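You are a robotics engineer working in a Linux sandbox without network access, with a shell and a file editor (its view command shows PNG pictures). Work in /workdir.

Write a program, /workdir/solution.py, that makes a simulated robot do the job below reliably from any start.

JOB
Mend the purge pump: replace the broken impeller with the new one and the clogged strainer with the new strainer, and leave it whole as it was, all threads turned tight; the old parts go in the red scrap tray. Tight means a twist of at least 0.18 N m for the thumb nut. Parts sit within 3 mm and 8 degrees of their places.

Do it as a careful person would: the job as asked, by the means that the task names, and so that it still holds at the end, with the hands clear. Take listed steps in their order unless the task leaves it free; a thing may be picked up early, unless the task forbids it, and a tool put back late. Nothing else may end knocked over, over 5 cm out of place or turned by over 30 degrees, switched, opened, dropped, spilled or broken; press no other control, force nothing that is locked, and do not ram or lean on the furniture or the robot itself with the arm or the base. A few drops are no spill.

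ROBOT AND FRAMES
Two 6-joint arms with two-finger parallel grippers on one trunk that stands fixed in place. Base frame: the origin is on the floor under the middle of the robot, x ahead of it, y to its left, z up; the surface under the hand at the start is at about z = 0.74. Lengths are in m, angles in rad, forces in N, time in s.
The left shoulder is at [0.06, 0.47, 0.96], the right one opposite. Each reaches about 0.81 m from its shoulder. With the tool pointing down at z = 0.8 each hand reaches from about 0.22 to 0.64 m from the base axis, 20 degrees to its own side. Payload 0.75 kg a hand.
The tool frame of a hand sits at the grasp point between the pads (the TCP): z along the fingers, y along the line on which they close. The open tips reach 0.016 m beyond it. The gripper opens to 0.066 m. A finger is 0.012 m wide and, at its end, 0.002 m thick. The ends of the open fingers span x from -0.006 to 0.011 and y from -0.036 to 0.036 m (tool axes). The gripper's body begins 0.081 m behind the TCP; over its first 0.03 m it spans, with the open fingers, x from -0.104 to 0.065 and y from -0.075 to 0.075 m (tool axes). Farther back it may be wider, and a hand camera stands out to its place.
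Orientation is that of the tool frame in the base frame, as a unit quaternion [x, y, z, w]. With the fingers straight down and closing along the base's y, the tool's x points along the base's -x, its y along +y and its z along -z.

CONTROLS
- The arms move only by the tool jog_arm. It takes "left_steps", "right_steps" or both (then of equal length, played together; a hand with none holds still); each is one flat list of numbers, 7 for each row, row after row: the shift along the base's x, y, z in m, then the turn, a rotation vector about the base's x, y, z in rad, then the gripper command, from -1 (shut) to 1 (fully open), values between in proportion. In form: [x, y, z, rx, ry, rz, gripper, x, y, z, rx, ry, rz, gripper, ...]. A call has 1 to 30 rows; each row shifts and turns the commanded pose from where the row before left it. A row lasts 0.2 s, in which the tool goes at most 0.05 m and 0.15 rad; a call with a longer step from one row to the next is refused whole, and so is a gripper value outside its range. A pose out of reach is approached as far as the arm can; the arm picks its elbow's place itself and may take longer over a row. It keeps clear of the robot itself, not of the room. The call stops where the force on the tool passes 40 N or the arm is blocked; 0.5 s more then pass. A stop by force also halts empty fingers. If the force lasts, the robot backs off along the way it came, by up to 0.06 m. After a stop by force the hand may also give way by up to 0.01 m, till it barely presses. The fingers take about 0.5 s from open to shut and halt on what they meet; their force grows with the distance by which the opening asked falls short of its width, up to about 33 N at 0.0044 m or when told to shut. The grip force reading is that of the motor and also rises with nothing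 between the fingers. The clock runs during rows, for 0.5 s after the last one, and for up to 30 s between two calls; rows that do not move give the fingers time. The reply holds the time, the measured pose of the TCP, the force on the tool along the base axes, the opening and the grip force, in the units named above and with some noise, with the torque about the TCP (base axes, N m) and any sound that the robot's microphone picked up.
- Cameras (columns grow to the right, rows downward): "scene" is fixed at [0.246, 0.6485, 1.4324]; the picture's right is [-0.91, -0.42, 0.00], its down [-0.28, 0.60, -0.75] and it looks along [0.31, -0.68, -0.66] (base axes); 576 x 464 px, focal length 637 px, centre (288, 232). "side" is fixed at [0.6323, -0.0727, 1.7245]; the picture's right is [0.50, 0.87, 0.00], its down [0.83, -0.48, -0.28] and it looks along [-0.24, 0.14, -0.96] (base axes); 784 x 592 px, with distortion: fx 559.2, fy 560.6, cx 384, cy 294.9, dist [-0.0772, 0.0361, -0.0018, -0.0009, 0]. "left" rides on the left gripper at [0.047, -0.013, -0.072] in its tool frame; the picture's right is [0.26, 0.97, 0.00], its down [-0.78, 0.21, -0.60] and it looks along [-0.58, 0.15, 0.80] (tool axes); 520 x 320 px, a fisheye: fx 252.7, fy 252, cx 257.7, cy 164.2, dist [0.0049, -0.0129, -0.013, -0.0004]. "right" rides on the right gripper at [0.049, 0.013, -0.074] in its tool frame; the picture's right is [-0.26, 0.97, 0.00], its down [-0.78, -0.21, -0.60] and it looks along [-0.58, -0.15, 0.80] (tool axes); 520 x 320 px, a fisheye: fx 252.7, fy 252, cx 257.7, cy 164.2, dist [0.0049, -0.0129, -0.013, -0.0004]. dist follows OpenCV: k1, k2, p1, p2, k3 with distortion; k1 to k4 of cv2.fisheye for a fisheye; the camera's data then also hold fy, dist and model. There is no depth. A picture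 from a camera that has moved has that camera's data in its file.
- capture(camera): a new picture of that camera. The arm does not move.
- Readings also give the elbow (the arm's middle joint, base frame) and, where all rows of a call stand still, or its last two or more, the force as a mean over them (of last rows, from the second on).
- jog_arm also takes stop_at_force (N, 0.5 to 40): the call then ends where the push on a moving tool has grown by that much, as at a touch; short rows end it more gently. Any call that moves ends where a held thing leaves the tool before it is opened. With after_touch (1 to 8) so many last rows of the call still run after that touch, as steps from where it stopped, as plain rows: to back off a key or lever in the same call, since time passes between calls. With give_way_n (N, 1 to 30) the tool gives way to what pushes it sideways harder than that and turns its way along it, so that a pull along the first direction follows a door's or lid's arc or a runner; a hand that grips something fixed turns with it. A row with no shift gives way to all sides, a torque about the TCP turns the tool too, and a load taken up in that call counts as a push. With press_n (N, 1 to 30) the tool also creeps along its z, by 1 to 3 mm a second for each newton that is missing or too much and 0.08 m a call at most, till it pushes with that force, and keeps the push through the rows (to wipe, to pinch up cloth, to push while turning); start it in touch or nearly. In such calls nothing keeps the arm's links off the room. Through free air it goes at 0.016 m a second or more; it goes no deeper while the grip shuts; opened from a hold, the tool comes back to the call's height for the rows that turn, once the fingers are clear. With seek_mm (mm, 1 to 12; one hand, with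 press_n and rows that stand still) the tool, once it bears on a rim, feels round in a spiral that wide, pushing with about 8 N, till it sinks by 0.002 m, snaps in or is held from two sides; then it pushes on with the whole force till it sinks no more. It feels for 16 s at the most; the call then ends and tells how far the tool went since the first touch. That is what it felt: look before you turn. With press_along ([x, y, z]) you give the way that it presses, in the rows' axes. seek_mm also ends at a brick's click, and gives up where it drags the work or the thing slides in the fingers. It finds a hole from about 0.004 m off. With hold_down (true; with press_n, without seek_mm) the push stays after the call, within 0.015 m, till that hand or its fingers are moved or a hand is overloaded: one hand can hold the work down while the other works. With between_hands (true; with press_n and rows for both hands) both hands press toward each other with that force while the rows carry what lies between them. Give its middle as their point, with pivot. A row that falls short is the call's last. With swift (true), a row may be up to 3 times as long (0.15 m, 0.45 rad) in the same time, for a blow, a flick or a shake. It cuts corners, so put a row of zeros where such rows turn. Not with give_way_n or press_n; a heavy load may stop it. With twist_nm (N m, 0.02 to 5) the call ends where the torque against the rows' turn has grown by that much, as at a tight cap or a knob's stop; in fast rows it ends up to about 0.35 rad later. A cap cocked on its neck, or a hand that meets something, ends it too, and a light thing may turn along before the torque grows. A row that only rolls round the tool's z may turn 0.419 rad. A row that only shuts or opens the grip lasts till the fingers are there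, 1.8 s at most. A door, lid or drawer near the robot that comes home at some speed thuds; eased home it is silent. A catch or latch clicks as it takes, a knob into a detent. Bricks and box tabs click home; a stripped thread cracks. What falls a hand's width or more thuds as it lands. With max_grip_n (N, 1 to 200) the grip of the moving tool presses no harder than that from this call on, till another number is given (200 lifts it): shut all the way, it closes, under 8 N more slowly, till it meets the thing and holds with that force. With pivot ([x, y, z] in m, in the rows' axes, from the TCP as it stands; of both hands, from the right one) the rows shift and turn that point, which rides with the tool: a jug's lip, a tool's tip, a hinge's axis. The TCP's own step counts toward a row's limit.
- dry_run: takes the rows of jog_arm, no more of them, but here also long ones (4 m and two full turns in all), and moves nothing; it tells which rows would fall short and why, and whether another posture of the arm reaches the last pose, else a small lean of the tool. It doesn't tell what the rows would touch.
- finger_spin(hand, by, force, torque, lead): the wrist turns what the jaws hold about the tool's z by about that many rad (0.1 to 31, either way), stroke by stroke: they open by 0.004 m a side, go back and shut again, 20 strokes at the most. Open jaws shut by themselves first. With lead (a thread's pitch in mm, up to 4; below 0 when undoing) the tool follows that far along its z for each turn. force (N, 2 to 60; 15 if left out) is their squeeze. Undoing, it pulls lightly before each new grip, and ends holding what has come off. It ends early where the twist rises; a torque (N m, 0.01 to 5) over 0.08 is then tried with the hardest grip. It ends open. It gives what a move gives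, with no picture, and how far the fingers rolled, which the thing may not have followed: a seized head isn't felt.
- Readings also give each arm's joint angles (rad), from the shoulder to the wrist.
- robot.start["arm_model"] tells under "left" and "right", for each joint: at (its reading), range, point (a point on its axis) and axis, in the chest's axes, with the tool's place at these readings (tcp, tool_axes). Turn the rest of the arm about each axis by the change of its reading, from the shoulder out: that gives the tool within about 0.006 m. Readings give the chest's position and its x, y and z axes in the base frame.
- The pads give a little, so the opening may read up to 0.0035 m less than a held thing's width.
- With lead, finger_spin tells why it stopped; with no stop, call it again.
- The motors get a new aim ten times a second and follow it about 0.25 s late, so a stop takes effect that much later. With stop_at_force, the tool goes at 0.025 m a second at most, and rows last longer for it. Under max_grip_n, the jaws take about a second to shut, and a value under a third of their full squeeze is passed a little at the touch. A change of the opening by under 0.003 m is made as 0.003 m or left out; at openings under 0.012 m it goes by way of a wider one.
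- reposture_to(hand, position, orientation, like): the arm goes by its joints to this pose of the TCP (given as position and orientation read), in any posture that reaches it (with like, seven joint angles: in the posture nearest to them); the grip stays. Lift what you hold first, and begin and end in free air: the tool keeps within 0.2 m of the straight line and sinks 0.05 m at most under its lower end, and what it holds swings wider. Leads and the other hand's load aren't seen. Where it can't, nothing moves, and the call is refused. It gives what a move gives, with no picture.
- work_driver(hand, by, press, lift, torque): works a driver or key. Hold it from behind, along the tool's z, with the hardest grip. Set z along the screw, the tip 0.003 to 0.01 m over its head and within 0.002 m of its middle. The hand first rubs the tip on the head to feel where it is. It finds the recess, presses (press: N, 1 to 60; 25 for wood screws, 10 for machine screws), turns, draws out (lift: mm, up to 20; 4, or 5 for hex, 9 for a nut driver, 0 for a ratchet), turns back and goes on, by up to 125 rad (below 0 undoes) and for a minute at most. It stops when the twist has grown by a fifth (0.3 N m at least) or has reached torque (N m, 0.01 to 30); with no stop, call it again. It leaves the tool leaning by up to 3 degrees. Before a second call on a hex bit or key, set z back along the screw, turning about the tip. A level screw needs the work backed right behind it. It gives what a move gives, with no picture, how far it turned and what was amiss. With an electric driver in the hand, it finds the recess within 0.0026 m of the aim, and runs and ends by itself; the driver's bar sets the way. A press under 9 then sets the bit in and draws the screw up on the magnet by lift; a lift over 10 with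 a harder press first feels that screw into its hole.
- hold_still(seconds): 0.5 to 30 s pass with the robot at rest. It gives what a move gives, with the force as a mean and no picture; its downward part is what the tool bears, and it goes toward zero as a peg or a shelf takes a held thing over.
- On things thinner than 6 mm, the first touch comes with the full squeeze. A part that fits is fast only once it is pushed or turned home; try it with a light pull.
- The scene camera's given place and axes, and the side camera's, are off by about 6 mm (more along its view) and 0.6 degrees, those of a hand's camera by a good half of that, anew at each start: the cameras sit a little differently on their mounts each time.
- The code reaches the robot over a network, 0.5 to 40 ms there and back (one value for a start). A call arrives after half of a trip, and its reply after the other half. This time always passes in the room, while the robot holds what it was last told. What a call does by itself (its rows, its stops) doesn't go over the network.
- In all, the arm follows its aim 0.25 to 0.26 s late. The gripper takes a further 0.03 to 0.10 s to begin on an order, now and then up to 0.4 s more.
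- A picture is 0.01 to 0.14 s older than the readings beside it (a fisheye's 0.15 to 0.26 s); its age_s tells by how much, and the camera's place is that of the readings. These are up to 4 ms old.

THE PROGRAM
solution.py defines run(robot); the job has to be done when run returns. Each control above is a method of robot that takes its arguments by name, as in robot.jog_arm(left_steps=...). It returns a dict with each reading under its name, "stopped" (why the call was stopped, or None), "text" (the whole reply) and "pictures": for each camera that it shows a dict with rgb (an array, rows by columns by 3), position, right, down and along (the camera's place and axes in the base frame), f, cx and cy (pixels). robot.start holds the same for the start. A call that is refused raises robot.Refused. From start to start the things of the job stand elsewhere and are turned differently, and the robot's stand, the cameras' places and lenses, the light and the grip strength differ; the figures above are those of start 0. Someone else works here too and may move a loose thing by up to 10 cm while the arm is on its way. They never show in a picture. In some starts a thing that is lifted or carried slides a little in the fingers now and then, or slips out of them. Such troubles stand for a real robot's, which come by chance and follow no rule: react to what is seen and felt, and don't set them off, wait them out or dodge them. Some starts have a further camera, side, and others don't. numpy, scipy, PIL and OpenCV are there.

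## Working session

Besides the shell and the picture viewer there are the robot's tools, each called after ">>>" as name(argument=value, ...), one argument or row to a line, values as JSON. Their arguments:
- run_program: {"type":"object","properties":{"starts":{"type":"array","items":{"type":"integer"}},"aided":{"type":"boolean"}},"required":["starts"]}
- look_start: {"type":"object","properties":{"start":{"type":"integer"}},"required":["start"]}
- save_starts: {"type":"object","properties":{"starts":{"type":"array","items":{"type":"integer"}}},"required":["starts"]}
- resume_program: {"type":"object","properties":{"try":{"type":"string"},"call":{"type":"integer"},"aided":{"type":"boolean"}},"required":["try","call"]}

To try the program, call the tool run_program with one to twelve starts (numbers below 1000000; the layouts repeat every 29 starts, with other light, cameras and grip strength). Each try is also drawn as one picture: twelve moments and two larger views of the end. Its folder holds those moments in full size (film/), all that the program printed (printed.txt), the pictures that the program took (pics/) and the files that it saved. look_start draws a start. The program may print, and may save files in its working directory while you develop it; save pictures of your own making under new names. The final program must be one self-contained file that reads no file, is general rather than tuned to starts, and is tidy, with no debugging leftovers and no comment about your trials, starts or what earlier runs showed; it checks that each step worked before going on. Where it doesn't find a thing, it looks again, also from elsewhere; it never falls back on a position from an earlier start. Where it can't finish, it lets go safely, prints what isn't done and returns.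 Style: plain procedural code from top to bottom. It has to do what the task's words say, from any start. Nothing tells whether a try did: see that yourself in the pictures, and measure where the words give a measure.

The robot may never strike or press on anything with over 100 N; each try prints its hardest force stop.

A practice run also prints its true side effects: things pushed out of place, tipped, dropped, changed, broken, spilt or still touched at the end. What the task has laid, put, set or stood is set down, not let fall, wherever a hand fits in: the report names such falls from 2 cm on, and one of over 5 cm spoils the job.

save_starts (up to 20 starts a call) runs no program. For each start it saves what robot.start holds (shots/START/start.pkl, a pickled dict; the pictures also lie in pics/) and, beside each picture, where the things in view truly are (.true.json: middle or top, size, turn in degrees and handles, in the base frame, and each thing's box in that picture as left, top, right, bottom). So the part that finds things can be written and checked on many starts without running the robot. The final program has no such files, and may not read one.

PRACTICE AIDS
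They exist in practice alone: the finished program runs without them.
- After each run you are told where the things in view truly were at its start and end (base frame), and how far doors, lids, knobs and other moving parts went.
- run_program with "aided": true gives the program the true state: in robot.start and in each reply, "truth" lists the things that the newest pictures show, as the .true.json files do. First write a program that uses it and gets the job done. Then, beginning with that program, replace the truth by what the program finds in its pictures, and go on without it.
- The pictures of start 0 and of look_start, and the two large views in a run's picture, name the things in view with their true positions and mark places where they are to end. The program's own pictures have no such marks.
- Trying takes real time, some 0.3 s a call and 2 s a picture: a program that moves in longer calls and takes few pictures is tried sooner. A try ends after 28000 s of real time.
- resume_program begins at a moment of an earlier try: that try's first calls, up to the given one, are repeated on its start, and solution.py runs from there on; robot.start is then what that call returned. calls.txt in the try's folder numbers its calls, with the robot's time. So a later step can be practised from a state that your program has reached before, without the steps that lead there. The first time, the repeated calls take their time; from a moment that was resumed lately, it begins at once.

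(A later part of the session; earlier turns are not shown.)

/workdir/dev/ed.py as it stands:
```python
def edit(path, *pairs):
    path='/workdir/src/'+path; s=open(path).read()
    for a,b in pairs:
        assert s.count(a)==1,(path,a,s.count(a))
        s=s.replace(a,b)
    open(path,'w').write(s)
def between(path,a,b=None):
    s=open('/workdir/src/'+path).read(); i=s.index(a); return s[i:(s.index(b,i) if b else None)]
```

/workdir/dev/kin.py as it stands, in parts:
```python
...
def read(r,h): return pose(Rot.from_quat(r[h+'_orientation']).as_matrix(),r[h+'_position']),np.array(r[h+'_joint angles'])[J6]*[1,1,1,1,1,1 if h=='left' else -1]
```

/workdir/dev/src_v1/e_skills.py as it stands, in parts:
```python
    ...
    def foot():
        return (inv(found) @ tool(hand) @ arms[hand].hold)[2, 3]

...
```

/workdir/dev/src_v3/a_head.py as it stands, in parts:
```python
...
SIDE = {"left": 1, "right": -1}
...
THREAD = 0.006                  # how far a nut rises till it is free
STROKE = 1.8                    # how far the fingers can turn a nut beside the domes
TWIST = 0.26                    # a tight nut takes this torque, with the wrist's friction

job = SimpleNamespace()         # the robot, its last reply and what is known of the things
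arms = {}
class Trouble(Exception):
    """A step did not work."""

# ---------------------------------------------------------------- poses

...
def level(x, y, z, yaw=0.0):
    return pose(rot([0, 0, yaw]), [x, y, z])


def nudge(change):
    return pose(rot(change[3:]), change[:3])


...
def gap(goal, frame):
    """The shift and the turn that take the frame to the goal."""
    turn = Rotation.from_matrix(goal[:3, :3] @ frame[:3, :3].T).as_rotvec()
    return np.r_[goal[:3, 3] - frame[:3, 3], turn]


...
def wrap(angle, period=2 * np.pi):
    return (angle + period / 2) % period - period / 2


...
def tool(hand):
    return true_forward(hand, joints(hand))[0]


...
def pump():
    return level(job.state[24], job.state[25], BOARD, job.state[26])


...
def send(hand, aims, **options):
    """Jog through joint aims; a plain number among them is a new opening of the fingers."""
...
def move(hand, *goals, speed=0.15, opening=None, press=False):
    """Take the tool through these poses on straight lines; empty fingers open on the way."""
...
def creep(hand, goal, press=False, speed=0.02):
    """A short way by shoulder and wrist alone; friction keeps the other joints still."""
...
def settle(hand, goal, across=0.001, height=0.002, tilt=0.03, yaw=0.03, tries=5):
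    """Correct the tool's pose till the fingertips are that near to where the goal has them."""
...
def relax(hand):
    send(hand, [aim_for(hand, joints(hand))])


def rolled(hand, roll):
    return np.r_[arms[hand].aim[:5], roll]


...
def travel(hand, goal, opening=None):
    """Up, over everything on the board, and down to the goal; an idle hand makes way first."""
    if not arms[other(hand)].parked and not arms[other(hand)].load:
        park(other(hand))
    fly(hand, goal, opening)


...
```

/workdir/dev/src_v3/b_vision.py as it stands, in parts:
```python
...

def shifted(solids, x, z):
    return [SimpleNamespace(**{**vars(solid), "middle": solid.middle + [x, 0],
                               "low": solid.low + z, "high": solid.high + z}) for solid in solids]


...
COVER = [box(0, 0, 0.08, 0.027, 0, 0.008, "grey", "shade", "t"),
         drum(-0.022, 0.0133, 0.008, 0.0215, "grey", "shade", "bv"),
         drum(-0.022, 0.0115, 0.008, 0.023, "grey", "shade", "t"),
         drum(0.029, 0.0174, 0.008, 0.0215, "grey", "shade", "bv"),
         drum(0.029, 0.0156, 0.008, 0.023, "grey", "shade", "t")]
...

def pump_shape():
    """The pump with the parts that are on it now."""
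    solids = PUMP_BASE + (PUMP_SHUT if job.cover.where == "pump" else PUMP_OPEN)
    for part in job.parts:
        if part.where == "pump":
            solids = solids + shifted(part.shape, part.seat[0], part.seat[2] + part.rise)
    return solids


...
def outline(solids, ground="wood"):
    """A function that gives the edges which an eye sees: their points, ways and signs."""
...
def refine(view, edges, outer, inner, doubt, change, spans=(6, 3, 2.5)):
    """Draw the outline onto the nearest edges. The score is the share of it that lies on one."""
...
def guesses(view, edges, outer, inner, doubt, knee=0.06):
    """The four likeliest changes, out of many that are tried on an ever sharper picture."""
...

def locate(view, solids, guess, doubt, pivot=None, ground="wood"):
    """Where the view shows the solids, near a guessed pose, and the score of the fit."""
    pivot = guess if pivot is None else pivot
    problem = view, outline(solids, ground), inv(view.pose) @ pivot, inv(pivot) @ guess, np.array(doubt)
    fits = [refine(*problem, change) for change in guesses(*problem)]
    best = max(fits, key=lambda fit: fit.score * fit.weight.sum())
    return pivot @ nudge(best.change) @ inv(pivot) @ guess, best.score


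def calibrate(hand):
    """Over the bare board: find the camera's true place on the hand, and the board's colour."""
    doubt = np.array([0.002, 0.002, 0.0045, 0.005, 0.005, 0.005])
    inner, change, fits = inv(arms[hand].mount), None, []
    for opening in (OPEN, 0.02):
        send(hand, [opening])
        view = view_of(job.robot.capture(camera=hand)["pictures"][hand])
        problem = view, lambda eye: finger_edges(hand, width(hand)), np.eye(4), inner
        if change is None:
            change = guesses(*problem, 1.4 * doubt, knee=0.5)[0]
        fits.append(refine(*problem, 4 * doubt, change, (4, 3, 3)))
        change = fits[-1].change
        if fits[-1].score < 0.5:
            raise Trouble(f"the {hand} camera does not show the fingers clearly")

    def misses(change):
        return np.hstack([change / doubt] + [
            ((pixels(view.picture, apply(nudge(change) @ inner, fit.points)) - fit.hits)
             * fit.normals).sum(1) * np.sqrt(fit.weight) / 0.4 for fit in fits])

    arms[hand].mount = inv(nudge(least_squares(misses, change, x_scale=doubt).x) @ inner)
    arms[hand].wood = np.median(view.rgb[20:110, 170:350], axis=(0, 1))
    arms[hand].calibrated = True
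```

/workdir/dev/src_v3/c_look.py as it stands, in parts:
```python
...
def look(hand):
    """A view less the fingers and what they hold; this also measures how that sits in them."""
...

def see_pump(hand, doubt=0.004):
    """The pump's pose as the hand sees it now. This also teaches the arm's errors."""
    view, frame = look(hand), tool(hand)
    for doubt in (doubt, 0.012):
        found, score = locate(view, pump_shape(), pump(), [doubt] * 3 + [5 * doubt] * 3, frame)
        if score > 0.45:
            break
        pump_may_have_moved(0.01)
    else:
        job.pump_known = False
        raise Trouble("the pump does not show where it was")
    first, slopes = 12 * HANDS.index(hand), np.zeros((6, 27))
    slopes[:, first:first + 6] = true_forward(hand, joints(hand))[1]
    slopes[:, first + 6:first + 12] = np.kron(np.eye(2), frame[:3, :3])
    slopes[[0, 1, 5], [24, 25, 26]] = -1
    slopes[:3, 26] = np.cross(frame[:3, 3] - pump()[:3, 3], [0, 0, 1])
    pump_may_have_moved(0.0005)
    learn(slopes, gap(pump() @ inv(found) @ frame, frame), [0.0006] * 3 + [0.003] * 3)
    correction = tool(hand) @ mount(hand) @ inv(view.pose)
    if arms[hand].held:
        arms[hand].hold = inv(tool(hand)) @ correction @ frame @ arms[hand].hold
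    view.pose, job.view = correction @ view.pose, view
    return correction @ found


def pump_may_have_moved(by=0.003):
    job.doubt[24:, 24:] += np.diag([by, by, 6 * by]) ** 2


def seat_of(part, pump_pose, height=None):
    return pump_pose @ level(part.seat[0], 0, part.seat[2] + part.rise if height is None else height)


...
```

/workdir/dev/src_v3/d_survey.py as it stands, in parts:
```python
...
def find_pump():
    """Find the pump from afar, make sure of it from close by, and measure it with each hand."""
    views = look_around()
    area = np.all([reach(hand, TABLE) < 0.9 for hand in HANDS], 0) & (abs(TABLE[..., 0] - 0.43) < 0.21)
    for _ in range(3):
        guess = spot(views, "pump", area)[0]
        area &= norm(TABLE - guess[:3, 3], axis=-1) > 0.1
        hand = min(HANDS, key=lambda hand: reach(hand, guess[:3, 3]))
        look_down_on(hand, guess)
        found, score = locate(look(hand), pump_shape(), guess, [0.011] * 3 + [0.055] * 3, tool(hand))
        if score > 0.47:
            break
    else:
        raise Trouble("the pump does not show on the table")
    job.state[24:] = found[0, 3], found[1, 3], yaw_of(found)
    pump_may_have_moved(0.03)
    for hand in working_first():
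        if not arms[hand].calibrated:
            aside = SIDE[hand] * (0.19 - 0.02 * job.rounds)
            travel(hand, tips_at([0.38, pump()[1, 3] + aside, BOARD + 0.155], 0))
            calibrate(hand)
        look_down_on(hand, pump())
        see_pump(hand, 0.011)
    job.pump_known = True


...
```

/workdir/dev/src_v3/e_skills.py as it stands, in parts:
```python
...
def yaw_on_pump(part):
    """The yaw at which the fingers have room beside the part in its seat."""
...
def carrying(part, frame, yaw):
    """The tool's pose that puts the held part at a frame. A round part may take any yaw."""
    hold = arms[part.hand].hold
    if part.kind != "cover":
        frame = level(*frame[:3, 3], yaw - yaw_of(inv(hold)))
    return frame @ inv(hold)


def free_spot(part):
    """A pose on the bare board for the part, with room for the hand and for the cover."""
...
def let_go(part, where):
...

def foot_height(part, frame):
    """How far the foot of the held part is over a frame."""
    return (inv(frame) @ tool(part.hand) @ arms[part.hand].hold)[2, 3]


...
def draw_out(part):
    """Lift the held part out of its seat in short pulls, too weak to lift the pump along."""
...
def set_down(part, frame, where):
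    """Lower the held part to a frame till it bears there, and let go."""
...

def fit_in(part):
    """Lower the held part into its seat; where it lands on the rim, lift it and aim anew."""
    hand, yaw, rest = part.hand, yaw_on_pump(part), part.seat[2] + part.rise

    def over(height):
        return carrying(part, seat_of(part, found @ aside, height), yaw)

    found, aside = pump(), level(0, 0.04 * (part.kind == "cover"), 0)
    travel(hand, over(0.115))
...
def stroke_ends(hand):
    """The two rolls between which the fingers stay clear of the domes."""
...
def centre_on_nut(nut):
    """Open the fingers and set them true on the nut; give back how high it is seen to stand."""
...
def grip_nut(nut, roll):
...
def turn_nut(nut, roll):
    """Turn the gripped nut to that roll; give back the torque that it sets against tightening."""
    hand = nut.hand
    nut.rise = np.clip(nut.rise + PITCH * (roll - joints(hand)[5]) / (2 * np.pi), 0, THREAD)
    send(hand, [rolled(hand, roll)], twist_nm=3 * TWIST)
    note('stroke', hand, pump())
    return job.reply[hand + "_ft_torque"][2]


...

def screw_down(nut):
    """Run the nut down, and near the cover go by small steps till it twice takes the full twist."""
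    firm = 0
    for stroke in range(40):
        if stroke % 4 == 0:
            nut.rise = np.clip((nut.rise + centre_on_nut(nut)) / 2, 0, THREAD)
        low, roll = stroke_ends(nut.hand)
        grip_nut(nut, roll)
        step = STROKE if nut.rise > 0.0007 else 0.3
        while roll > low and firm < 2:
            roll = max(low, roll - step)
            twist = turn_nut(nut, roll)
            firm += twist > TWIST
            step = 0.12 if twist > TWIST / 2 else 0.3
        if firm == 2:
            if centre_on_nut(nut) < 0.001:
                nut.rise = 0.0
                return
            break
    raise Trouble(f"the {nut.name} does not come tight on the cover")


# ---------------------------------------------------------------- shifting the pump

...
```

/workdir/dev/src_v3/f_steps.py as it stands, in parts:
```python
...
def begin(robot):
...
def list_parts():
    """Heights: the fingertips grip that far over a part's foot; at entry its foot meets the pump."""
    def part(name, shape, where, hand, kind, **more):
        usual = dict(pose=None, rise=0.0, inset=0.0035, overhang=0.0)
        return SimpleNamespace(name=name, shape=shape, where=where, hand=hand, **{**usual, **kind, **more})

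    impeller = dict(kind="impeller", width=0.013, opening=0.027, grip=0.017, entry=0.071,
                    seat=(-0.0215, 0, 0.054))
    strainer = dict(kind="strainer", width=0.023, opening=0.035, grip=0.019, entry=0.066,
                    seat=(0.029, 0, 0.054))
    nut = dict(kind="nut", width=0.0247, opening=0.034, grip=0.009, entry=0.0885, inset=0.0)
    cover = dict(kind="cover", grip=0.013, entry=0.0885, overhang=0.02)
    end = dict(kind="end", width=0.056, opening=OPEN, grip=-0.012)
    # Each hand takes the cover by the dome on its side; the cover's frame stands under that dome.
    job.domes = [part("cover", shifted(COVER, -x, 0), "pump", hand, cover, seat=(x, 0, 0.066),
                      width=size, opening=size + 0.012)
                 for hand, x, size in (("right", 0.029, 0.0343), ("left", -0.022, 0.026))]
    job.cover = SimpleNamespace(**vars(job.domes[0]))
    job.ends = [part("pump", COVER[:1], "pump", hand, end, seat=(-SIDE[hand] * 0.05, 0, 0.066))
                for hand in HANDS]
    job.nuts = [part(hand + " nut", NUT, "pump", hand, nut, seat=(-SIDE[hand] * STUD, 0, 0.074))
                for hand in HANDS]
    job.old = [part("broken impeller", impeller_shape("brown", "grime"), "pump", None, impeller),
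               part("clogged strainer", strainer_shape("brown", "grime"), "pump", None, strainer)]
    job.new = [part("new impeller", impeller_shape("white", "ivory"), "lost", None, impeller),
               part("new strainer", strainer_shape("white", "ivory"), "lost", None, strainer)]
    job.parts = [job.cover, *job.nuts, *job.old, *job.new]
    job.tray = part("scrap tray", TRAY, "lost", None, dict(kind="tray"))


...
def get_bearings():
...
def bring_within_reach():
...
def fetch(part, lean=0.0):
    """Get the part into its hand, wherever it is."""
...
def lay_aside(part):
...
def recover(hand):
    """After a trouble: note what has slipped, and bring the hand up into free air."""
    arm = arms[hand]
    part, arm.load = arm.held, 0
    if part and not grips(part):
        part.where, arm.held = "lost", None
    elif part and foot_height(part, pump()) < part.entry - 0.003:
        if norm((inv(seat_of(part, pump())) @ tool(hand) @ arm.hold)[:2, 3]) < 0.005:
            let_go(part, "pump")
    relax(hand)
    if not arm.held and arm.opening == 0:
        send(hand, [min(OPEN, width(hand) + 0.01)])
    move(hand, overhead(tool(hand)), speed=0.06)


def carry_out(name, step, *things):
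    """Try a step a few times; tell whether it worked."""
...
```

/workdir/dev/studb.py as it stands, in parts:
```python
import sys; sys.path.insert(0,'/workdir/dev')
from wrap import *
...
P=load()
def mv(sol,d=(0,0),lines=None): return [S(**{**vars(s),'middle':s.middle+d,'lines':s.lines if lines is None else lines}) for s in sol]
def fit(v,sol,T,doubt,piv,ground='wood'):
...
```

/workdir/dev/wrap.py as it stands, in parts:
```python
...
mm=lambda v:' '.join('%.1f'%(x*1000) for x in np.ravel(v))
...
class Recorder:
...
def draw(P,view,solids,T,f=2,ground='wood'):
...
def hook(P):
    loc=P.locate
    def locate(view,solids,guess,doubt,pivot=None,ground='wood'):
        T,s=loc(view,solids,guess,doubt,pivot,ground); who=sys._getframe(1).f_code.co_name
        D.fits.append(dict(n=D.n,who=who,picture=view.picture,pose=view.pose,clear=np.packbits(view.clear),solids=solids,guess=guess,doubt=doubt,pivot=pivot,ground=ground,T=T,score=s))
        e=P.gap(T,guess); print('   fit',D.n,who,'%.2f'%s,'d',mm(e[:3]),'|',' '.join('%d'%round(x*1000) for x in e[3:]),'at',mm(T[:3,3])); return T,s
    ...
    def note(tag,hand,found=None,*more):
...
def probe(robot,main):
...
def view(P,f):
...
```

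```bash
cd /workdir; cat > /tmp/e.py <<'E'
import sys; sys.path.insert(0,'/workdir/dev')
from ed import *
edit('b_vision.py',
('''def shifted(solids, x, z):
    return [SimpleNamespace(**{**vars(solid), "middle": solid.middle + [x, 0],
''','''def shifted(solids, x, z, **changes):
    return [SimpleNamespace(**{**vars(solid), **changes, "middle": solid.middle + [x, 0],
'''),
('''def pump_shape():
    """The pump with the parts that are on it now."""''','''def pump_shape(**for_parts):
    """The pump with the parts that are on it now."""'''),
('part.seat[2] + part.rise)\n    return solids','part.seat[2] + part.rise, **for_parts)\n    return solids'),
(between('b_vision.py','def locate','def calibrate'),'''def locate(view, solids, guess, doubt, pivot=None, ground="wood", finest=None):
    """Where the view shows the solids, near a guessed pose, and the score of the fit."""
    pivot = guess if pivot is None else pivot
    edges, frames = outline(solids, ground), (inv(view.pose) @ pivot, inv(pivot) @ guess, np.array(doubt))
    fits = [refine(view, edges, *frames, change) for change in guesses(view, edges, *frames)]
    best = max(fits, key=lambda fit: fit.score * fit.weight.sum())
    last = refine(view, outline(finest), *frames, best.change, (4, 3, 2.5)) if finest else best
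    return pivot @ nudge(last.change) @ inv(pivot) @ guess, best.score


'''))
edit('c_look.py',
('''    view, frame = look(hand), tool(hand)
    for doubt in (doubt, 0.012):
        found, score = locate(view, pump_shape(), pump(), [doubt] * 3 + [5 * doubt] * 3, frame)
''','''    view, frame = look(hand), tool(hand)
    for doubt in (doubt, 0.012):
        found, score = locate_pump(view, pump(), doubt, frame)
'''),
('def see_pump(','''def locate_pump(view, guess, doubt, pivot):
    """The parts have play in their seats, so the body's own edges have the last word."""
    doubts = [doubt] * 3 + [5 * doubt] * 3
    return locate(view, pump_shape(), guess, doubts, pivot, finest=pump_shape(lines=""))


def see_pump('''))
edit('d_survey.py',
('''        found, score = locate(look(hand), pump_shape(), guess, [0.011] * 3 + [0.055] * 3, tool(hand))
''','''        view, found = look(hand), guess
        for doubt in (0.012, 0.005):
            found, score = locate_pump(view, found, doubt, tool(hand))
'''))
edit('e_skills.py',
(between('e_skills.py','def fit_in','# ------'),'''def press_home(part, over):
    """Press the held part down till it sinks no more. A nut is twiddled to centre it on its stud."""
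    hand, rest = part.hand, part.seat[2] + part.rise
    for _ in range(8):
        before = foot_height(part, pump())
        creep(hand, over(max(min(before, part.entry) - 0.006, rest - 0.004)), press=True)
        note('press', hand, pump())
        if part.kind == "nut" and foot_height(part, pump()) > rest + 0.002:
            roll = arms[hand].aim[5]
            send(hand, [rolled(hand, roll - turn * SIDE[hand]) for turn in (0.3, 0.6, 0.6, 0.3, 0)])
            note('twiddle', hand, pump())
        if before - foot_height(part, pump()) < 0.0015:
            return


def fit_in(part):
    """Lower the held part into its seat; where it lands on the rim, lift it and aim anew."""
    hand, yaw = part.hand, yaw_on_pump(part)

    def over(height):
        return carrying(part, seat_of(part, found @ aside, height), yaw)

    found, aside = pump(), level(0, 0.04 * (part.kind == "cover"), 0)
    travel(hand, over(0.115))
    pump_may_have_moved()
    found, aside = see_pump(hand, 0.006), np.eye(4)
    move(hand, over(0.115), over(part.entry + 0.008), speed=0.08)
    for x, y in ((0, 0), (0, 0), (0, -1), (1, 0), (-1, 0), (0, 1)):
        found, aside = see_pump(hand, 0.002), level(0.001 * x, 0.001 * y, 0)
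        settle(hand, over(part.entry + 0.005), across=0.0006, yaw=0.006 if part.kind == "cover" else 0.1)
        note('hover', hand, found)
        press_home(part, over)
        found = see_pump(hand, 0.002)
        note('seen', hand, found)
        if foot_height(part, seat_of(part, found)) < 0.003:
            let_go(part, "pump")
            return
        creep(hand, over(part.entry + 0.006))
    set_down(part, free_spot(part), "board")
    raise Trouble(f"the {part.name} does not go into its seat")


'''),
(between('e_skills.py','def screw_down','# ------'),'''def screw_down(nut):
    """Run the nut down, and near the cover go by small steps till it has firmly resisted."""
    excess = 0
    for stroke in range(40):
        if stroke % 4 == 0:
            nut.rise = np.clip((nut.rise + centre_on_nut(nut)) / 2, 0, THREAD)
        low, roll = stroke_ends(nut.hand)
        grip_nut(nut, roll)
        step = STROKE if nut.rise > 0.0007 else 0.3
        while roll > low and excess < FIRM:
            roll = max(low, roll - step)
            twist = turn_nut(nut, roll)
            excess += max(0, twist - TWIST)
            step = 0.12 if twist > 0.6 * TWIST else 0.3
        if excess >= FIRM:
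            if centre_on_nut(nut) < 0.001:
                nut.rise = 0.0
                return
            break
    raise Trouble(f"the {nut.name} does not come tight on the cover")


'''),('twist_nm=3 * TWIST','twist_nm=0.8'))
edit('a_head.py',('''TWIST = 0.26                    # a tight nut takes this torque, with the wrist's friction
''','''TWIST = 0.22                    # a tight nut takes this torque, with the wrist's friction
FIRM = 0.17                     # the noisy readings have to pass it by that much in all
'''))
E
python3 /tmp/e.py
python3 - <<'E'
s=open('/workdir/dev/wrap.py').read()
s=s.replace("def locate(view,solids,guess,doubt,pivot=None,ground='wood'):\n        T,s=loc(view,solids,guess,doubt,pivot,ground); who=sys._getframe(1).f_code.co_name",
"def locate(view,solids,guess,doubt,pivot=None,ground='wood',finest=None):\n        T,s=loc(view,solids,guess,doubt,pivot,ground,finest); who=sys._getframe(2 if finest else 1).f_code.co_name")
open('/workdir/dev/wrap.py','w').write(s)
E
cat > dev/studd.py <<'E'
exec(open('/workdir/dev/studb.py').read().split('R=[]')[0])
import collections
A=collections.defaultdict(list)
for k in (9,12,16,19,20,23,27):
    run='019_start%d'%k
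    F=fits(run); txt=open(f'/workdir/runs/{run}/out.txt').read().split('\n')
    marks=[int(l.split()[2]) for l in txt if l.startswith('MARK')]
    for f in F:
        if f['who']!='see_pump': continue
        v=view(P,f); sol=f['solids']; nb=8 if sol[7].lines=='bv' else 10
        T,sc=fit(v,sol[:nb]+mv(sol[nb:],lines=''),f['T'],f['doubt'],f['pivot'])
        d=P.gap(P.inv(T)@f['pivot'],P.inv(f['T'])@f['pivot']); A[int(np.searchsorted(marks,f['n']))].append([P.norm(d[:2]),abs(d[2]),P.norm(d[3:]),sc/1000])
for k in sorted(A): a=np.array(A[k]); print(k,len(a),'mean',mm(a.mean(0)),'max',mm(a.max(0)[:3]),'minscore %.2f'%(a[:,3].min()*1000))
E
python3 dev/studd.py
```

```text
0 14 mean 0.6 0.4 3.7 0.8 max 1.6 1.1 8.8 minscore 0.76
1 20 mean 0.5 0.1 4.1 0.9 max 1.2 0.3 8.8 minscore 0.82
2 63 mean 0.7 0.6 5.9 0.8 max 6.1 2.7 42.0 minscore 0.63
3 63 mean 0.5 0.3 4.8 0.8 max 1.1 0.8 8.2 minscore 0.68
4 21 mean 0.3 0.3 3.0 0.8 max 0.6 1.6 5.4 minscore 0.61
5 21 mean 0.2 0.0 2.0 0.7 max 0.4 0.2 4.9 minscore 0.66
6 21 mean 0.1 0.0 1.7 0.7 max 0.5 0.1 4.8 minscore 0.65
7 21 mean 0.2 0.1 2.1 0.7 max 0.5 0.3 5.9 minscore 0.70
8 21 mean 0.3 0.1 2.6 0.7 max 0.9 0.3 5.7 minscore 0.57
9 21 mean 0.5 0.2 5.9 0.6 max 2.7 1.4 22.3 minscore 0.51
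10 86 mean 0.8 0.8 6.6 0.8 max 5.5 2.9 39.9 minscore 0.63
11 76 mean 0.8 0.8 6.9 0.8 max 5.3 2.6 39.7 minscore 0.72
12 20 mean 0.9 0.5 7.3 0.9 max 1.7 0.9 12.4 minscore 0.70
```

```bash
cd /workdir; cat > dev/stude.py <<'E'
exec(open('/workdir/dev/studb.py').read().split('R=[]')[0])
ims=[]
for k in (9,12,16,19,20,23,27):
    run='019_start%d'%k; F=fits(run); c=0
    for f in F:
        if f['who']!='see_pump': continue
        v=view(P,f); sol=f['solids']; nb=8 if sol[7].lines=='bv' else 10
        T,sc=fit(v,sol[:nb]+mv(sol[nb:],lines=''),f['T'],f['doubt'],f['pivot'])
        d=P.gap(P.inv(T)@f['pivot'],P.inv(f['T'])@f['pivot'])
        if P.norm(d[:3])>.002:
            print(k,f['n'],mm(d),'%.2f %.2f'%(f['score'],sc),'doubt',f['doubt'][0],'A-guess',mm(P.gap(P.inv(f['T'])@f['pivot'],P.inv(f['guess'])@f['pivot'])[:3]))
            if P.norm(d[:3])>.0028 and len(ims)<3 and (c==0 or nb==10): ims.append(np.hstack([draw(P,v,sol,f['T'],1.6),draw(P,v,sol,T,1.6)])); c+=1; print('shown')
cv2.imwrite('/workdir/dev/stud2.png',np.vstack(ims)[...,::-1])
E
python3 dev/stude.py
```

```text
9 85 1.0 -1.3 1.5 9.6 6.7 -0.3 0.73 0.83 doubt 0.007 A-guess 1.0 -1.3 -1.8
9 453 -0.7 -1.3 2.9 9.8 -6.6 0.3 0.76 0.79 doubt 0.006 A-guess 2.5 -1.0 0.1
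shown
9 564 1.9 2.2 -2.6 -15.7 14.1 2.1 0.76 0.79 doubt 0.006 A-guess 0.2 -1.6 -1.9
12 86 -0.4 -6.0 0.9 41.9 -3.3 0.6 0.71 0.87 doubt 0.007 A-guess -0.4 0.2 -0.5
shown
12 426 2.7 -0.2 0.7 2.5 17.7 -13.3 0.59 0.74 doubt 0.006 A-guess -0.6 -0.7 -1.3
12 452 1.7 -5.2 2.5 38.0 11.9 0.5 0.77 0.84 doubt 0.006 A-guess -1.3 -1.3 -1.1
16 396 1.0 1.2 1.3 -9.1 7.6 0.4 0.76 0.83 doubt 0.006 A-guess 0.7 -3.0 -1.4
16 510 0.1 -5.3 1.6 39.7 1.1 0.1 0.72 0.88 doubt 0.006 A-guess -1.8 -3.8 0.3
shown
19 57 -0.9 -3.5 -0.2 24.7 -6.7 0.7 0.62 0.80 doubt 0.007 A-guess -1.0 2.3 0.2
19 387 -2.9 -3.8 -0.6 28.0 -21.6 1.8 0.62 0.79 doubt 0.006 A-guess 0.3 0.7 0.4
19 510 -1.5 1.5 1.2 -11.7 -10.7 0.6 0.77 0.85 doubt 0.006 A-guess 0.0 -3.5 -1.5
20 116 1.0 -3.3 2.7 23.9 7.0 -1.5 0.68 0.76 doubt 0.007 A-guess -1.0 -0.6 -0.8
20 468 -1.8 -4.1 -1.2 30.3 -13.5 -1.0 0.70 0.79 doubt 0.006 A-guess -1.1 -0.6 -0.6
23 550 2.2 1.2 -1.5 -9.0 15.0 -0.8 0.66 0.79 doubt 0.006 A-guess 1.4 -5.2 7.9
27 90 -2.1 -4.4 -1.0 30.8 -15.0 1.0 0.72 0.90 doubt 0.007 A-guess 1.6 2.6 -1.5
27 432 -1.0 -4.8 0.6 35.2 -7.3 -0.2 0.70 0.88 doubt 0.006 A-guess 3.1 -1.4 0.7
27 434 0.5 -1.6 -1.9 12.4 5.5 -0.2 0.66 0.77 doubt 0.002 A-guess -0.1 1.3 0.5
27 455 1.1 0.6 1.9 -4.2 10.4 -0.8 0.52 0.74 doubt 0.003 A-guess 0.7 0.1 -0.1
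27 555 -1.3 1.6 1.1 -12.3 -9.9 0.7 0.78 0.82 doubt 0.006 A-guess -0.0 -1.4 -1.6
```

View /workdir/dev/stud2.png

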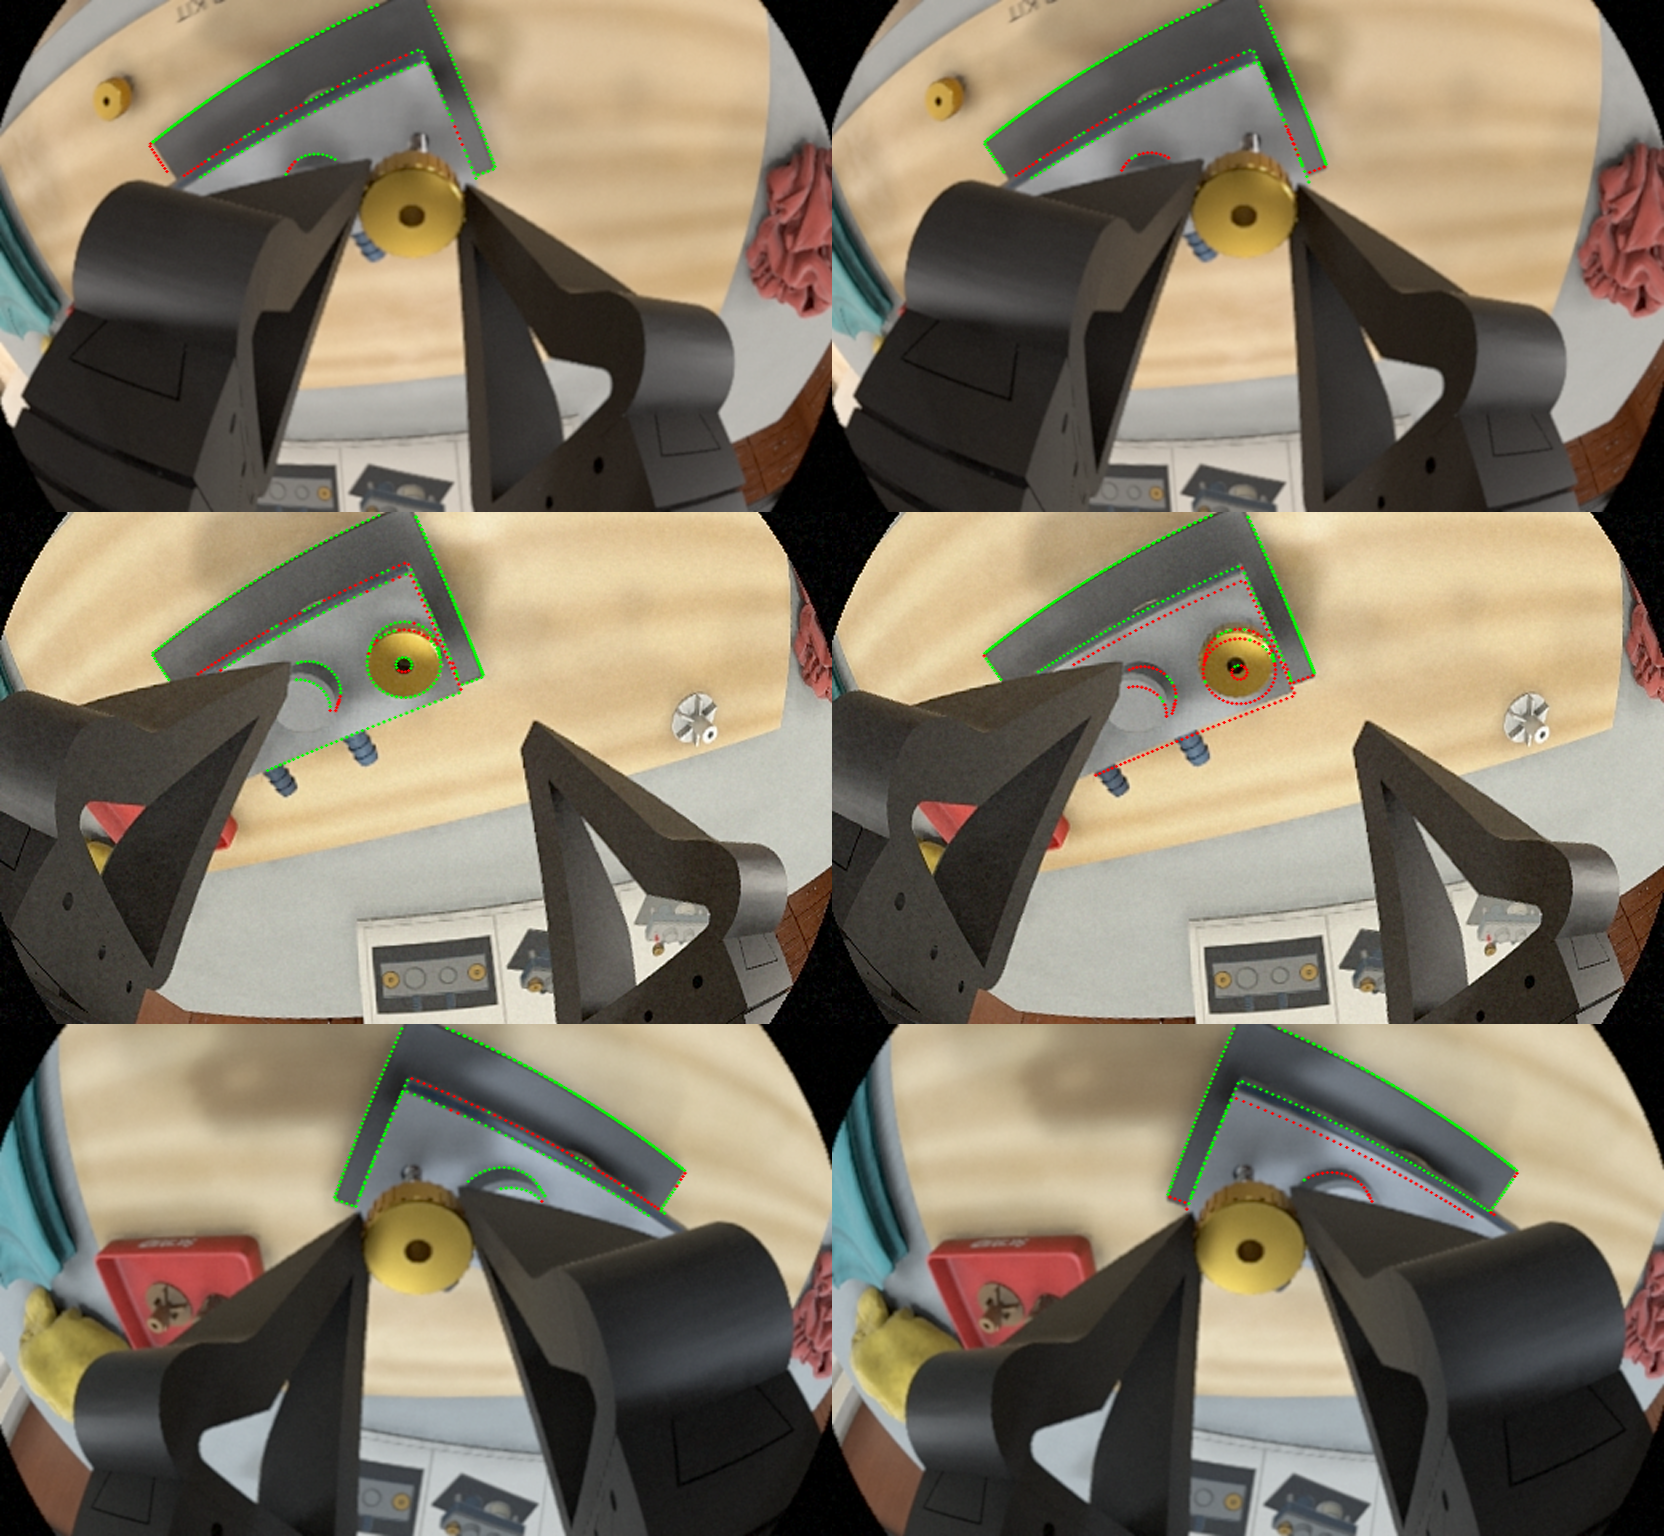

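```bash
cd /workdir; cp dev/src_v3/b_vision.py dev/src_v3/c_look.py src/; cat > /tmp/e.py <<'E'
import sys; sys.path.insert(0,'/workdir/dev')
from ed import *
edit('b_vision.py',
('''def shifted(solids, x, z):
    return [SimpleNamespace(**{**vars(solid), "middle": solid.middle + [x, 0],
''','''def shifted(solids, x, y, z):
    return [SimpleNamespace(**{**vars(solid), "middle": solid.middle + [x, y],
'''),
('shifted(part.shape, part.seat[0], part.seat[2] + part.rise)','shifted(part.shape, *np.add(part.seat, [*part.aside, part.rise]))'))
edit('d_survey.py',('locate_pump(view, found, doubt, tool(hand))','locate(view, pump_shape(), found, [doubt] * 3 + [5 * doubt] * 3, tool(hand))'))
edit('e_skills.py',('''        if foot_height(part, seat_of(part, found)) < 0.003:
''','''        *offset, height = foot(part, seat_of(part, found))
        if height < 0.003:
            part.aside = np.clip(offset, -part.play, part.play)
'''),
('''def foot_height(part, frame):
    """How far the foot of the held part is over a frame."""
    return (inv(frame) @ tool(part.hand) @ arms[part.hand].hold)[2, 3]
''','''def foot(part, frame):
    """Where the foot of the held part is in a frame."""
    return (inv(frame) @ tool(part.hand) @ arms[part.hand].hold)[:3, 3]


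def foot_height(part, frame):
    return foot(part, frame)[2]
'''))
edit('f_steps.py',('shifted(COVER, -x, 0)','shifted(COVER, -x, 0, 0)'),
('usual = dict(pose=None, rise=0.0, inset=0.0035, overhang=0.0)','usual = dict(pose=None, rise=0.0, aside=(0, 0), play=0.0, inset=0.0035, overhang=0.0)'),
('entry=0.0885, overhang=0.02)','entry=0.0885, play=0.0012, overhang=0.02)'),
('norm((inv(seat_of(part, pump())) @ tool(hand) @ arm.hold)[:2, 3])','norm(foot(part, seat_of(part, pump()))[:2])'))
s=open('/workdir/dev/wrap.py').read()
s=s.replace(",finest=None","").replace(",finest)",")").replace("2 if finest else 1","1")
open('/workdir/dev/wrap.py','w').write(s)
E
python3 /tmp/e.py
cat > solution.py <<'E'
import sys; sys.path.insert(0,'/workdir/dev')
from wrap import *
def main(P,robot):
    P.begin(robot); P.get_bearings(); P.bring_within_reach()
    for nut in P.job.nuts:
        hand=nut.hand; P.lay_aside(nut); P.fetch(nut); yaw=P.yaw_on_pump(nut)
        over=lambda h: P.carrying(nut,P.seat_of(nut,found@aside,h),yaw)
        found,aside=P.pump(),np.eye(4); P.travel(hand,over(.115)); found=P.see_pump(hand,.006); P.move(hand,over(.115),over(nut.entry+.008),speed=.08)
        for x,y in ((0,0),(1.2,0),(-1.2,0),(0,1.2),(0,-1.2)):
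            found,aside=P.see_pump(hand,.002),P.level(x/1000*P.SIDE[hand],y/1000,0)
            P.settle(hand,over(nut.entry+.005),across=.0006,yaw=.1); P.note('hover',hand,found)
            P.press_home(nut,over); found=P.see_pump(hand,.002); P.note('seen',hand,found)
            print('TRY',hand,x,y,'->',mm(P.foot(nut,P.seat_of(nut,found))),'inhand',mm(P.arms[hand].hold[:2,2]))
            r=P.arms[hand].aim[5]
            if hand=='right' and P.foot(nut,P.seat_of(nut,found))[2]<.003: P.relax(hand); P.send(hand,[P.rolled(hand,r+1.2)])
            P.draw_out(nut); P.move(hand,over(nut.entry+.008))
        P.carry_out('screw',P.screw_on,nut)
def run(robot): probe(robot,main)
E
```

```text
(no output)
```

>>> run_program(
  starts=[0,3,16,19],
  aided=true,
)

```text
start 0: the program ran to its end; ended at 651 s after 428 calls; force stops 0; side effects: pp nut1 is still touched; picture: runs/020_start0/film.png
truly, at the start (base frame, m): purge pump body middle [0.377, 0.006, 0.793], turned -70.0 degrees; new impeller middle [0.442, 0.201, 0.762], turned -112.0 degrees; new strainer middle [0.416, -0.16, 0.763], turned -87.0 degrees; pump cover middle [0.377, 0.006, 0.826], turned -70.0 degrees; thumb nut middle [0.355, 0.068, 0.832], turned -70.0 degrees; thumb nut middle [0.399, -0.056, 0.832], turned -70.0 degrees; red scrap tray top [0.557, -0.109, 0.753], turned 28.0 degrees; purge pump parts board middle [0.43, -0.02, 0.744], turned -90.0 degrees; red scrap tray middle [0.557, -0.109, 0.761], turned 28.0 degrees; folded teal t-shirt middle [0.373, -0.458, 0.771], turned -89.0 degrees; folded teal t-shirt middle [0.367, -0.452, 0.75], turned -91.0 degrees; red long-sleeved top middle [0.5, 0.398, 0.768], its own corners (two of the hem, then the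 upper outer ends) [[0.513, 0.314, 0.744], [0.469, 0.323, 0.741], [0.427, 0.402, 0.755], [0.498, 0.458, 0.755]], the middle of its top edge [0.419, 0.419, 0.753], 15% lying open
truly, at the end (base frame, m): purge pump body middle [0.376, 0.005, 0.793], turned -71.0 degrees; new impeller middle [0.443, 0.2, 0.762], turned -112.0 degrees; new strainer middle [0.417, -0.161, 0.763], turned -87.0 degrees; pump cover middle [0.376, 0.005, 0.826], turned -71.0 degrees; thumb nut middle [0.355, 0.068, 0.832], turned 102.0 degrees; thumb nut middle [0.398, -0.057, 0.854], turned 124.0 degrees; red scrap tray top [0.558, -0.11, 0.753], turned 28.0 degrees; purge pump parts board middle [0.431, -0.021, 0.744], turned -90.0 degrees; red scrap tray middle [0.558, -0.11, 0.761], turned 28.0 degrees; red long-sleeved top middle [0.5, 0.398, 0.768], its own corners (two of the hem, then the upper outer ends) [[0.513, 0.314, 0.744], [0.469, 0.323, 0.741], [0.427, 0.402, 0.755], [0.498, 0.458, 0.755]], the middle of its top edge [0.419, 0.419, 0.753], 15% lying open; purge pump leaflet middle [0.804, -0.003, 0.873], turned -99.0 degrees; folded teal t-shirt middle [0.373, -0.458, 0.771], turned -89.0 degrees; folded teal t-shirt middle [0.367, -0.452, 0.75], turned -91.0 degrees; yellow t-shirt middle [0.594, -0.445, 0.769], its own corners (two of the hem, then the upper outer ends) [[0.642, -0.465, 0.742], [0.576, -0.459, 0.741], [0.508, -0.465, 0.741], [0.659, -0.407, 0.741]], the middle of its top edge [0.539, -0.43, 0.762], 20% lying open

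start 3: the program ran to its end; ended at 48 s after 23 calls; force stops 0; side effects: none; picture: runs/020_start3/film.png
truly, at the start (base frame, m): purge pump body middle [0.388, 0.005, 0.793], turned -72.0 degrees; new impeller middle [0.521, 0.227, 0.762], turned -70.0 degrees; new strainer middle [0.373, 0.224, 0.763], turned 51.0 degrees; pump cover middle [0.388, 0.005, 0.826], turned -72.0 degrees; thumb nut middle [0.368, 0.068, 0.832], turned -72.0 degrees; thumb nut middle [0.407, -0.058, 0.832], turned -72.0 degrees; red scrap tray top [0.5, -0.205, 0.753], turned -90.0 degrees; purge pump parts board middle [0.43, 0.03, 0.744], turned -90.0 degrees; red scrap tray middle [0.5, -0.205, 0.761], turned -90.0 degrees; folded teal t-shirt middle [0.373, -0.408, 0.771], turned -89.0 degrees
truly, at the end (base frame, m): purge pump body middle [0.388, 0.005, 0.793], turned -72.0 degrees; new impeller middle [0.521, 0.227, 0.762], turned -70.0 degrees; new strainer middle [0.373, 0.224, 0.763], turned 51.0 degrees; pump cover middle [0.388, 0.005, 0.826], turned -72.0 degrees; thumb nut middle [0.368, 0.068, 0.832], turned -72.0 degrees; thumb nut middle [0.407, -0.058, 0.832], turned -72.0 degrees; red scrap tray top [0.5, -0.205, 0.753], turned -90.0 degrees; red scrap tray middle [0.5, -0.205, 0.761], turned -90.0 degrees; yellow t-shirt middle [0.594, -0.395, 0.769], its own corners (two of the hem, then the upper outer ends) [[0.642, -0.415, 0.742], [0.576, -0.409, 0.741], [0.508, -0.415, 0.741], [0.659, -0.357, 0.741]], the middle of its top edge [0.539, -0.38, 0.762], 20% lying open; folded teal t-shirt middle [0.373, -0.408, 0.771], turned -89.0 degrees; folded teal t-shirt middle [0.367, -0.402, 0.75], turned -91.0 degrees; red long-sleeved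 top middle [0.5, 0.448, 0.768], its own corners (two of the hem, then the upper outer ends) [[0.513, 0.364, 0.744], [0.469, 0.373, 0.741], [0.427, 0.452, 0.755], [0.498, 0.508, 0.755]], the middle of its top edge [0.419, 0.469, 0.753], 15% lying open; purge pump parts board middle [0.43, 0.03, 0.744], turned -90.0 degrees; purge pump leaflet middle [0.801, 0.036, 0.873], turned -71.0 degrees

start 16: the program ran to its end; ended at 652 s after 432 calls; force stops 0; side effects: pp nut1 is still touched; picture: runs/020_start16/film.png
truly, at the start (base frame, m): purge pump body middle [0.406, 0.012, 0.793], turned -114.0 degrees; new impeller middle [0.572, 0.018, 0.762], turned -99.0 degrees; new strainer middle [0.372, 0.196, 0.763], turned -96.0 degrees; pump cover middle [0.406, 0.012, 0.826], turned -114.0 degrees; thumb nut middle [0.433, 0.072, 0.832], turned -114.0 degrees; thumb nut middle [0.379, -0.048, 0.832], turned -114.0 degrees; red scrap tray top [0.5, -0.205, 0.753], turned -90.0 degrees; red scrap tray middle [0.5, -0.205, 0.761], turned -90.0 degrees; purge pump parts board middle [0.43, 0.03, 0.744], turned -90.0 degrees; folded teal t-shirt middle [0.373, -0.408, 0.771], turned -89.0 degrees; folded teal t-shirt middle [0.367, -0.403, 0.75], turned -91.0 degrees; red long-sleeved top middle [0.5, 0.448, 0.768], its own corners (two of the hem, then the upper outer ends) [[0.513, 0.364, 0.744], [0.469, 0.373, 0.741], [0.427, 0.452, 0.755], [0.498, 0.508, 0.755]], the middle of its top edge [0.419, 0.469, 0.753], 15% lying open; yellow t-shirt middle [0.593, -0.395, 0.769], its own corners (two of the hem, then the upper outer ends) [[0.642, -0.415, 0.742], [0.576, -0.41, 0.741], [0.508, -0.415, 0.741], [0.659, -0.357, 0.741]],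 the middle of its top edge [0.539, -0.38, 0.762], 20% lying open
truly, at the end (base frame, m): purge pump body middle [0.409, 0.017, 0.793], turned -111.0 degrees; new impeller middle [0.575, 0.019, 0.762], turned -99.0 degrees; new strainer middle [0.376, 0.197, 0.763], turned -96.0 degrees; pump cover middle [0.409, 0.017, 0.826], turned -111.0 degrees; thumb nut middle [0.432, 0.079, 0.832], turned -40.0 degrees; thumb nut middle [0.386, -0.044, 0.854], turned 79.0 degrees; red scrap tray top [0.503, -0.204, 0.753], turned -90.0 degrees; purge pump parts board middle [0.433, 0.031, 0.744], turned -90.0 degrees; red scrap tray middle [0.503, -0.204, 0.761], turned -90.0 degrees; red long-sleeved top middle [0.5, 0.448, 0.768], its own corners (two of the hem, then the upper outer ends) [[0.513, 0.364, 0.744], [0.469, 0.373, 0.741], [0.427, 0.452, 0.755], [0.498, 0.508, 0.755]], the middle of its top edge [0.419, 0.469, 0.753], 15% lying open; folded teal t-shirt middle [0.373, -0.408, 0.771], turned -89.0 degrees; folded teal t-shirt middle [0.367, -0.403, 0.75], turned -91.0 degrees; purge pump leaflet middle [0.791, 0.019, 0.873], turned -106.0 degrees; yellow t-shirt middle [0.593, -0.395, 0.769], its own corners (two of the hem, then the upper outer ends) [[0.642, -0.415, 0.742], [0.576, -0.41, 0.741], [0.508, -0.415, 0.741], [0.659, -0.357, 0.741]], the middle of its top edge [0.539, -0.38, 0.762], 20% lying open

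start 19: the program ran to its end; ended at 615 s after 420 calls; force stops 0; side effects: pp nut1 is still touched; picture: runs/020_start19/film.png
truly, at the start (base frame, m): purge pump body middle [0.316, -0.088, 0.793], turned -80.0 degrees; new impeller middle [0.476, 0.102, 0.762], turned -95.0 degrees; new strainer middle [0.36, 0.045, 0.763], turned -90.0 degrees; pump cover middle [0.316, -0.088, 0.826], turned -80.0 degrees; thumb nut middle [0.304, -0.023, 0.832], turned -80.0 degrees; thumb nut middle [0.328, -0.153, 0.832], turned -80.0 degrees; red scrap tray top [0.487, -0.066, 0.753], turned 92.0 degrees; red long-sleeved top middle [0.45, 0.298, 0.768], its own corners (two of the hem, then the upper outer ends) [[0.463, 0.214, 0.744], [0.419, 0.223, 0.741], [0.377, 0.302, 0.755], [0.448, 0.358, 0.755]], the middle of its top edge [0.369, 0.319, 0.753], 15% lying open; purge pump parts board middle [0.38, -0.12, 0.744], turned -90.0 degrees; red scrap tray middle [0.487, -0.066, 0.761], turned 92.0 degrees
truly, at the end (base frame, m): purge pump body middle [0.316, -0.084, 0.793], turned -78.0 degrees; new impeller middle [0.477, 0.102, 0.762], turned -95.0 degrees; new strainer middle [0.361, 0.045, 0.763], turned -90.0 degrees; pump cover middle [0.316, -0.084, 0.826], turned -78.0 degrees; thumb nut middle [0.303, -0.02, 0.832], turned 57.0 degrees; thumb nut middle [0.328, -0.149, 0.859], turned 139.0 degrees; red scrap tray top [0.488, -0.066, 0.753], turned 92.0 degrees; purge pump parts board middle [0.381, -0.12, 0.744], turned -90.0 degrees; red scrap tray middle [0.488, -0.066, 0.761], turned 92.0 degrees; red long-sleeved top middle [0.45, 0.298, 0.768], its own corners (two of the hem, then the upper outer ends) [[0.463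, 0.214, 0.744], [0.419, 0.223, 0.741], [0.377, 0.302, 0.755], [0.448, 0.358, 0.755]], the middle of its top edge [0.369, 0.319, 0.753], 15% lying open; folded teal t-shirt middle [0.323, -0.558, 0.771], turned -89.0 degrees; folded teal t-shirt middle [0.316, -0.553, 0.75], turned -91.0 degrees
```

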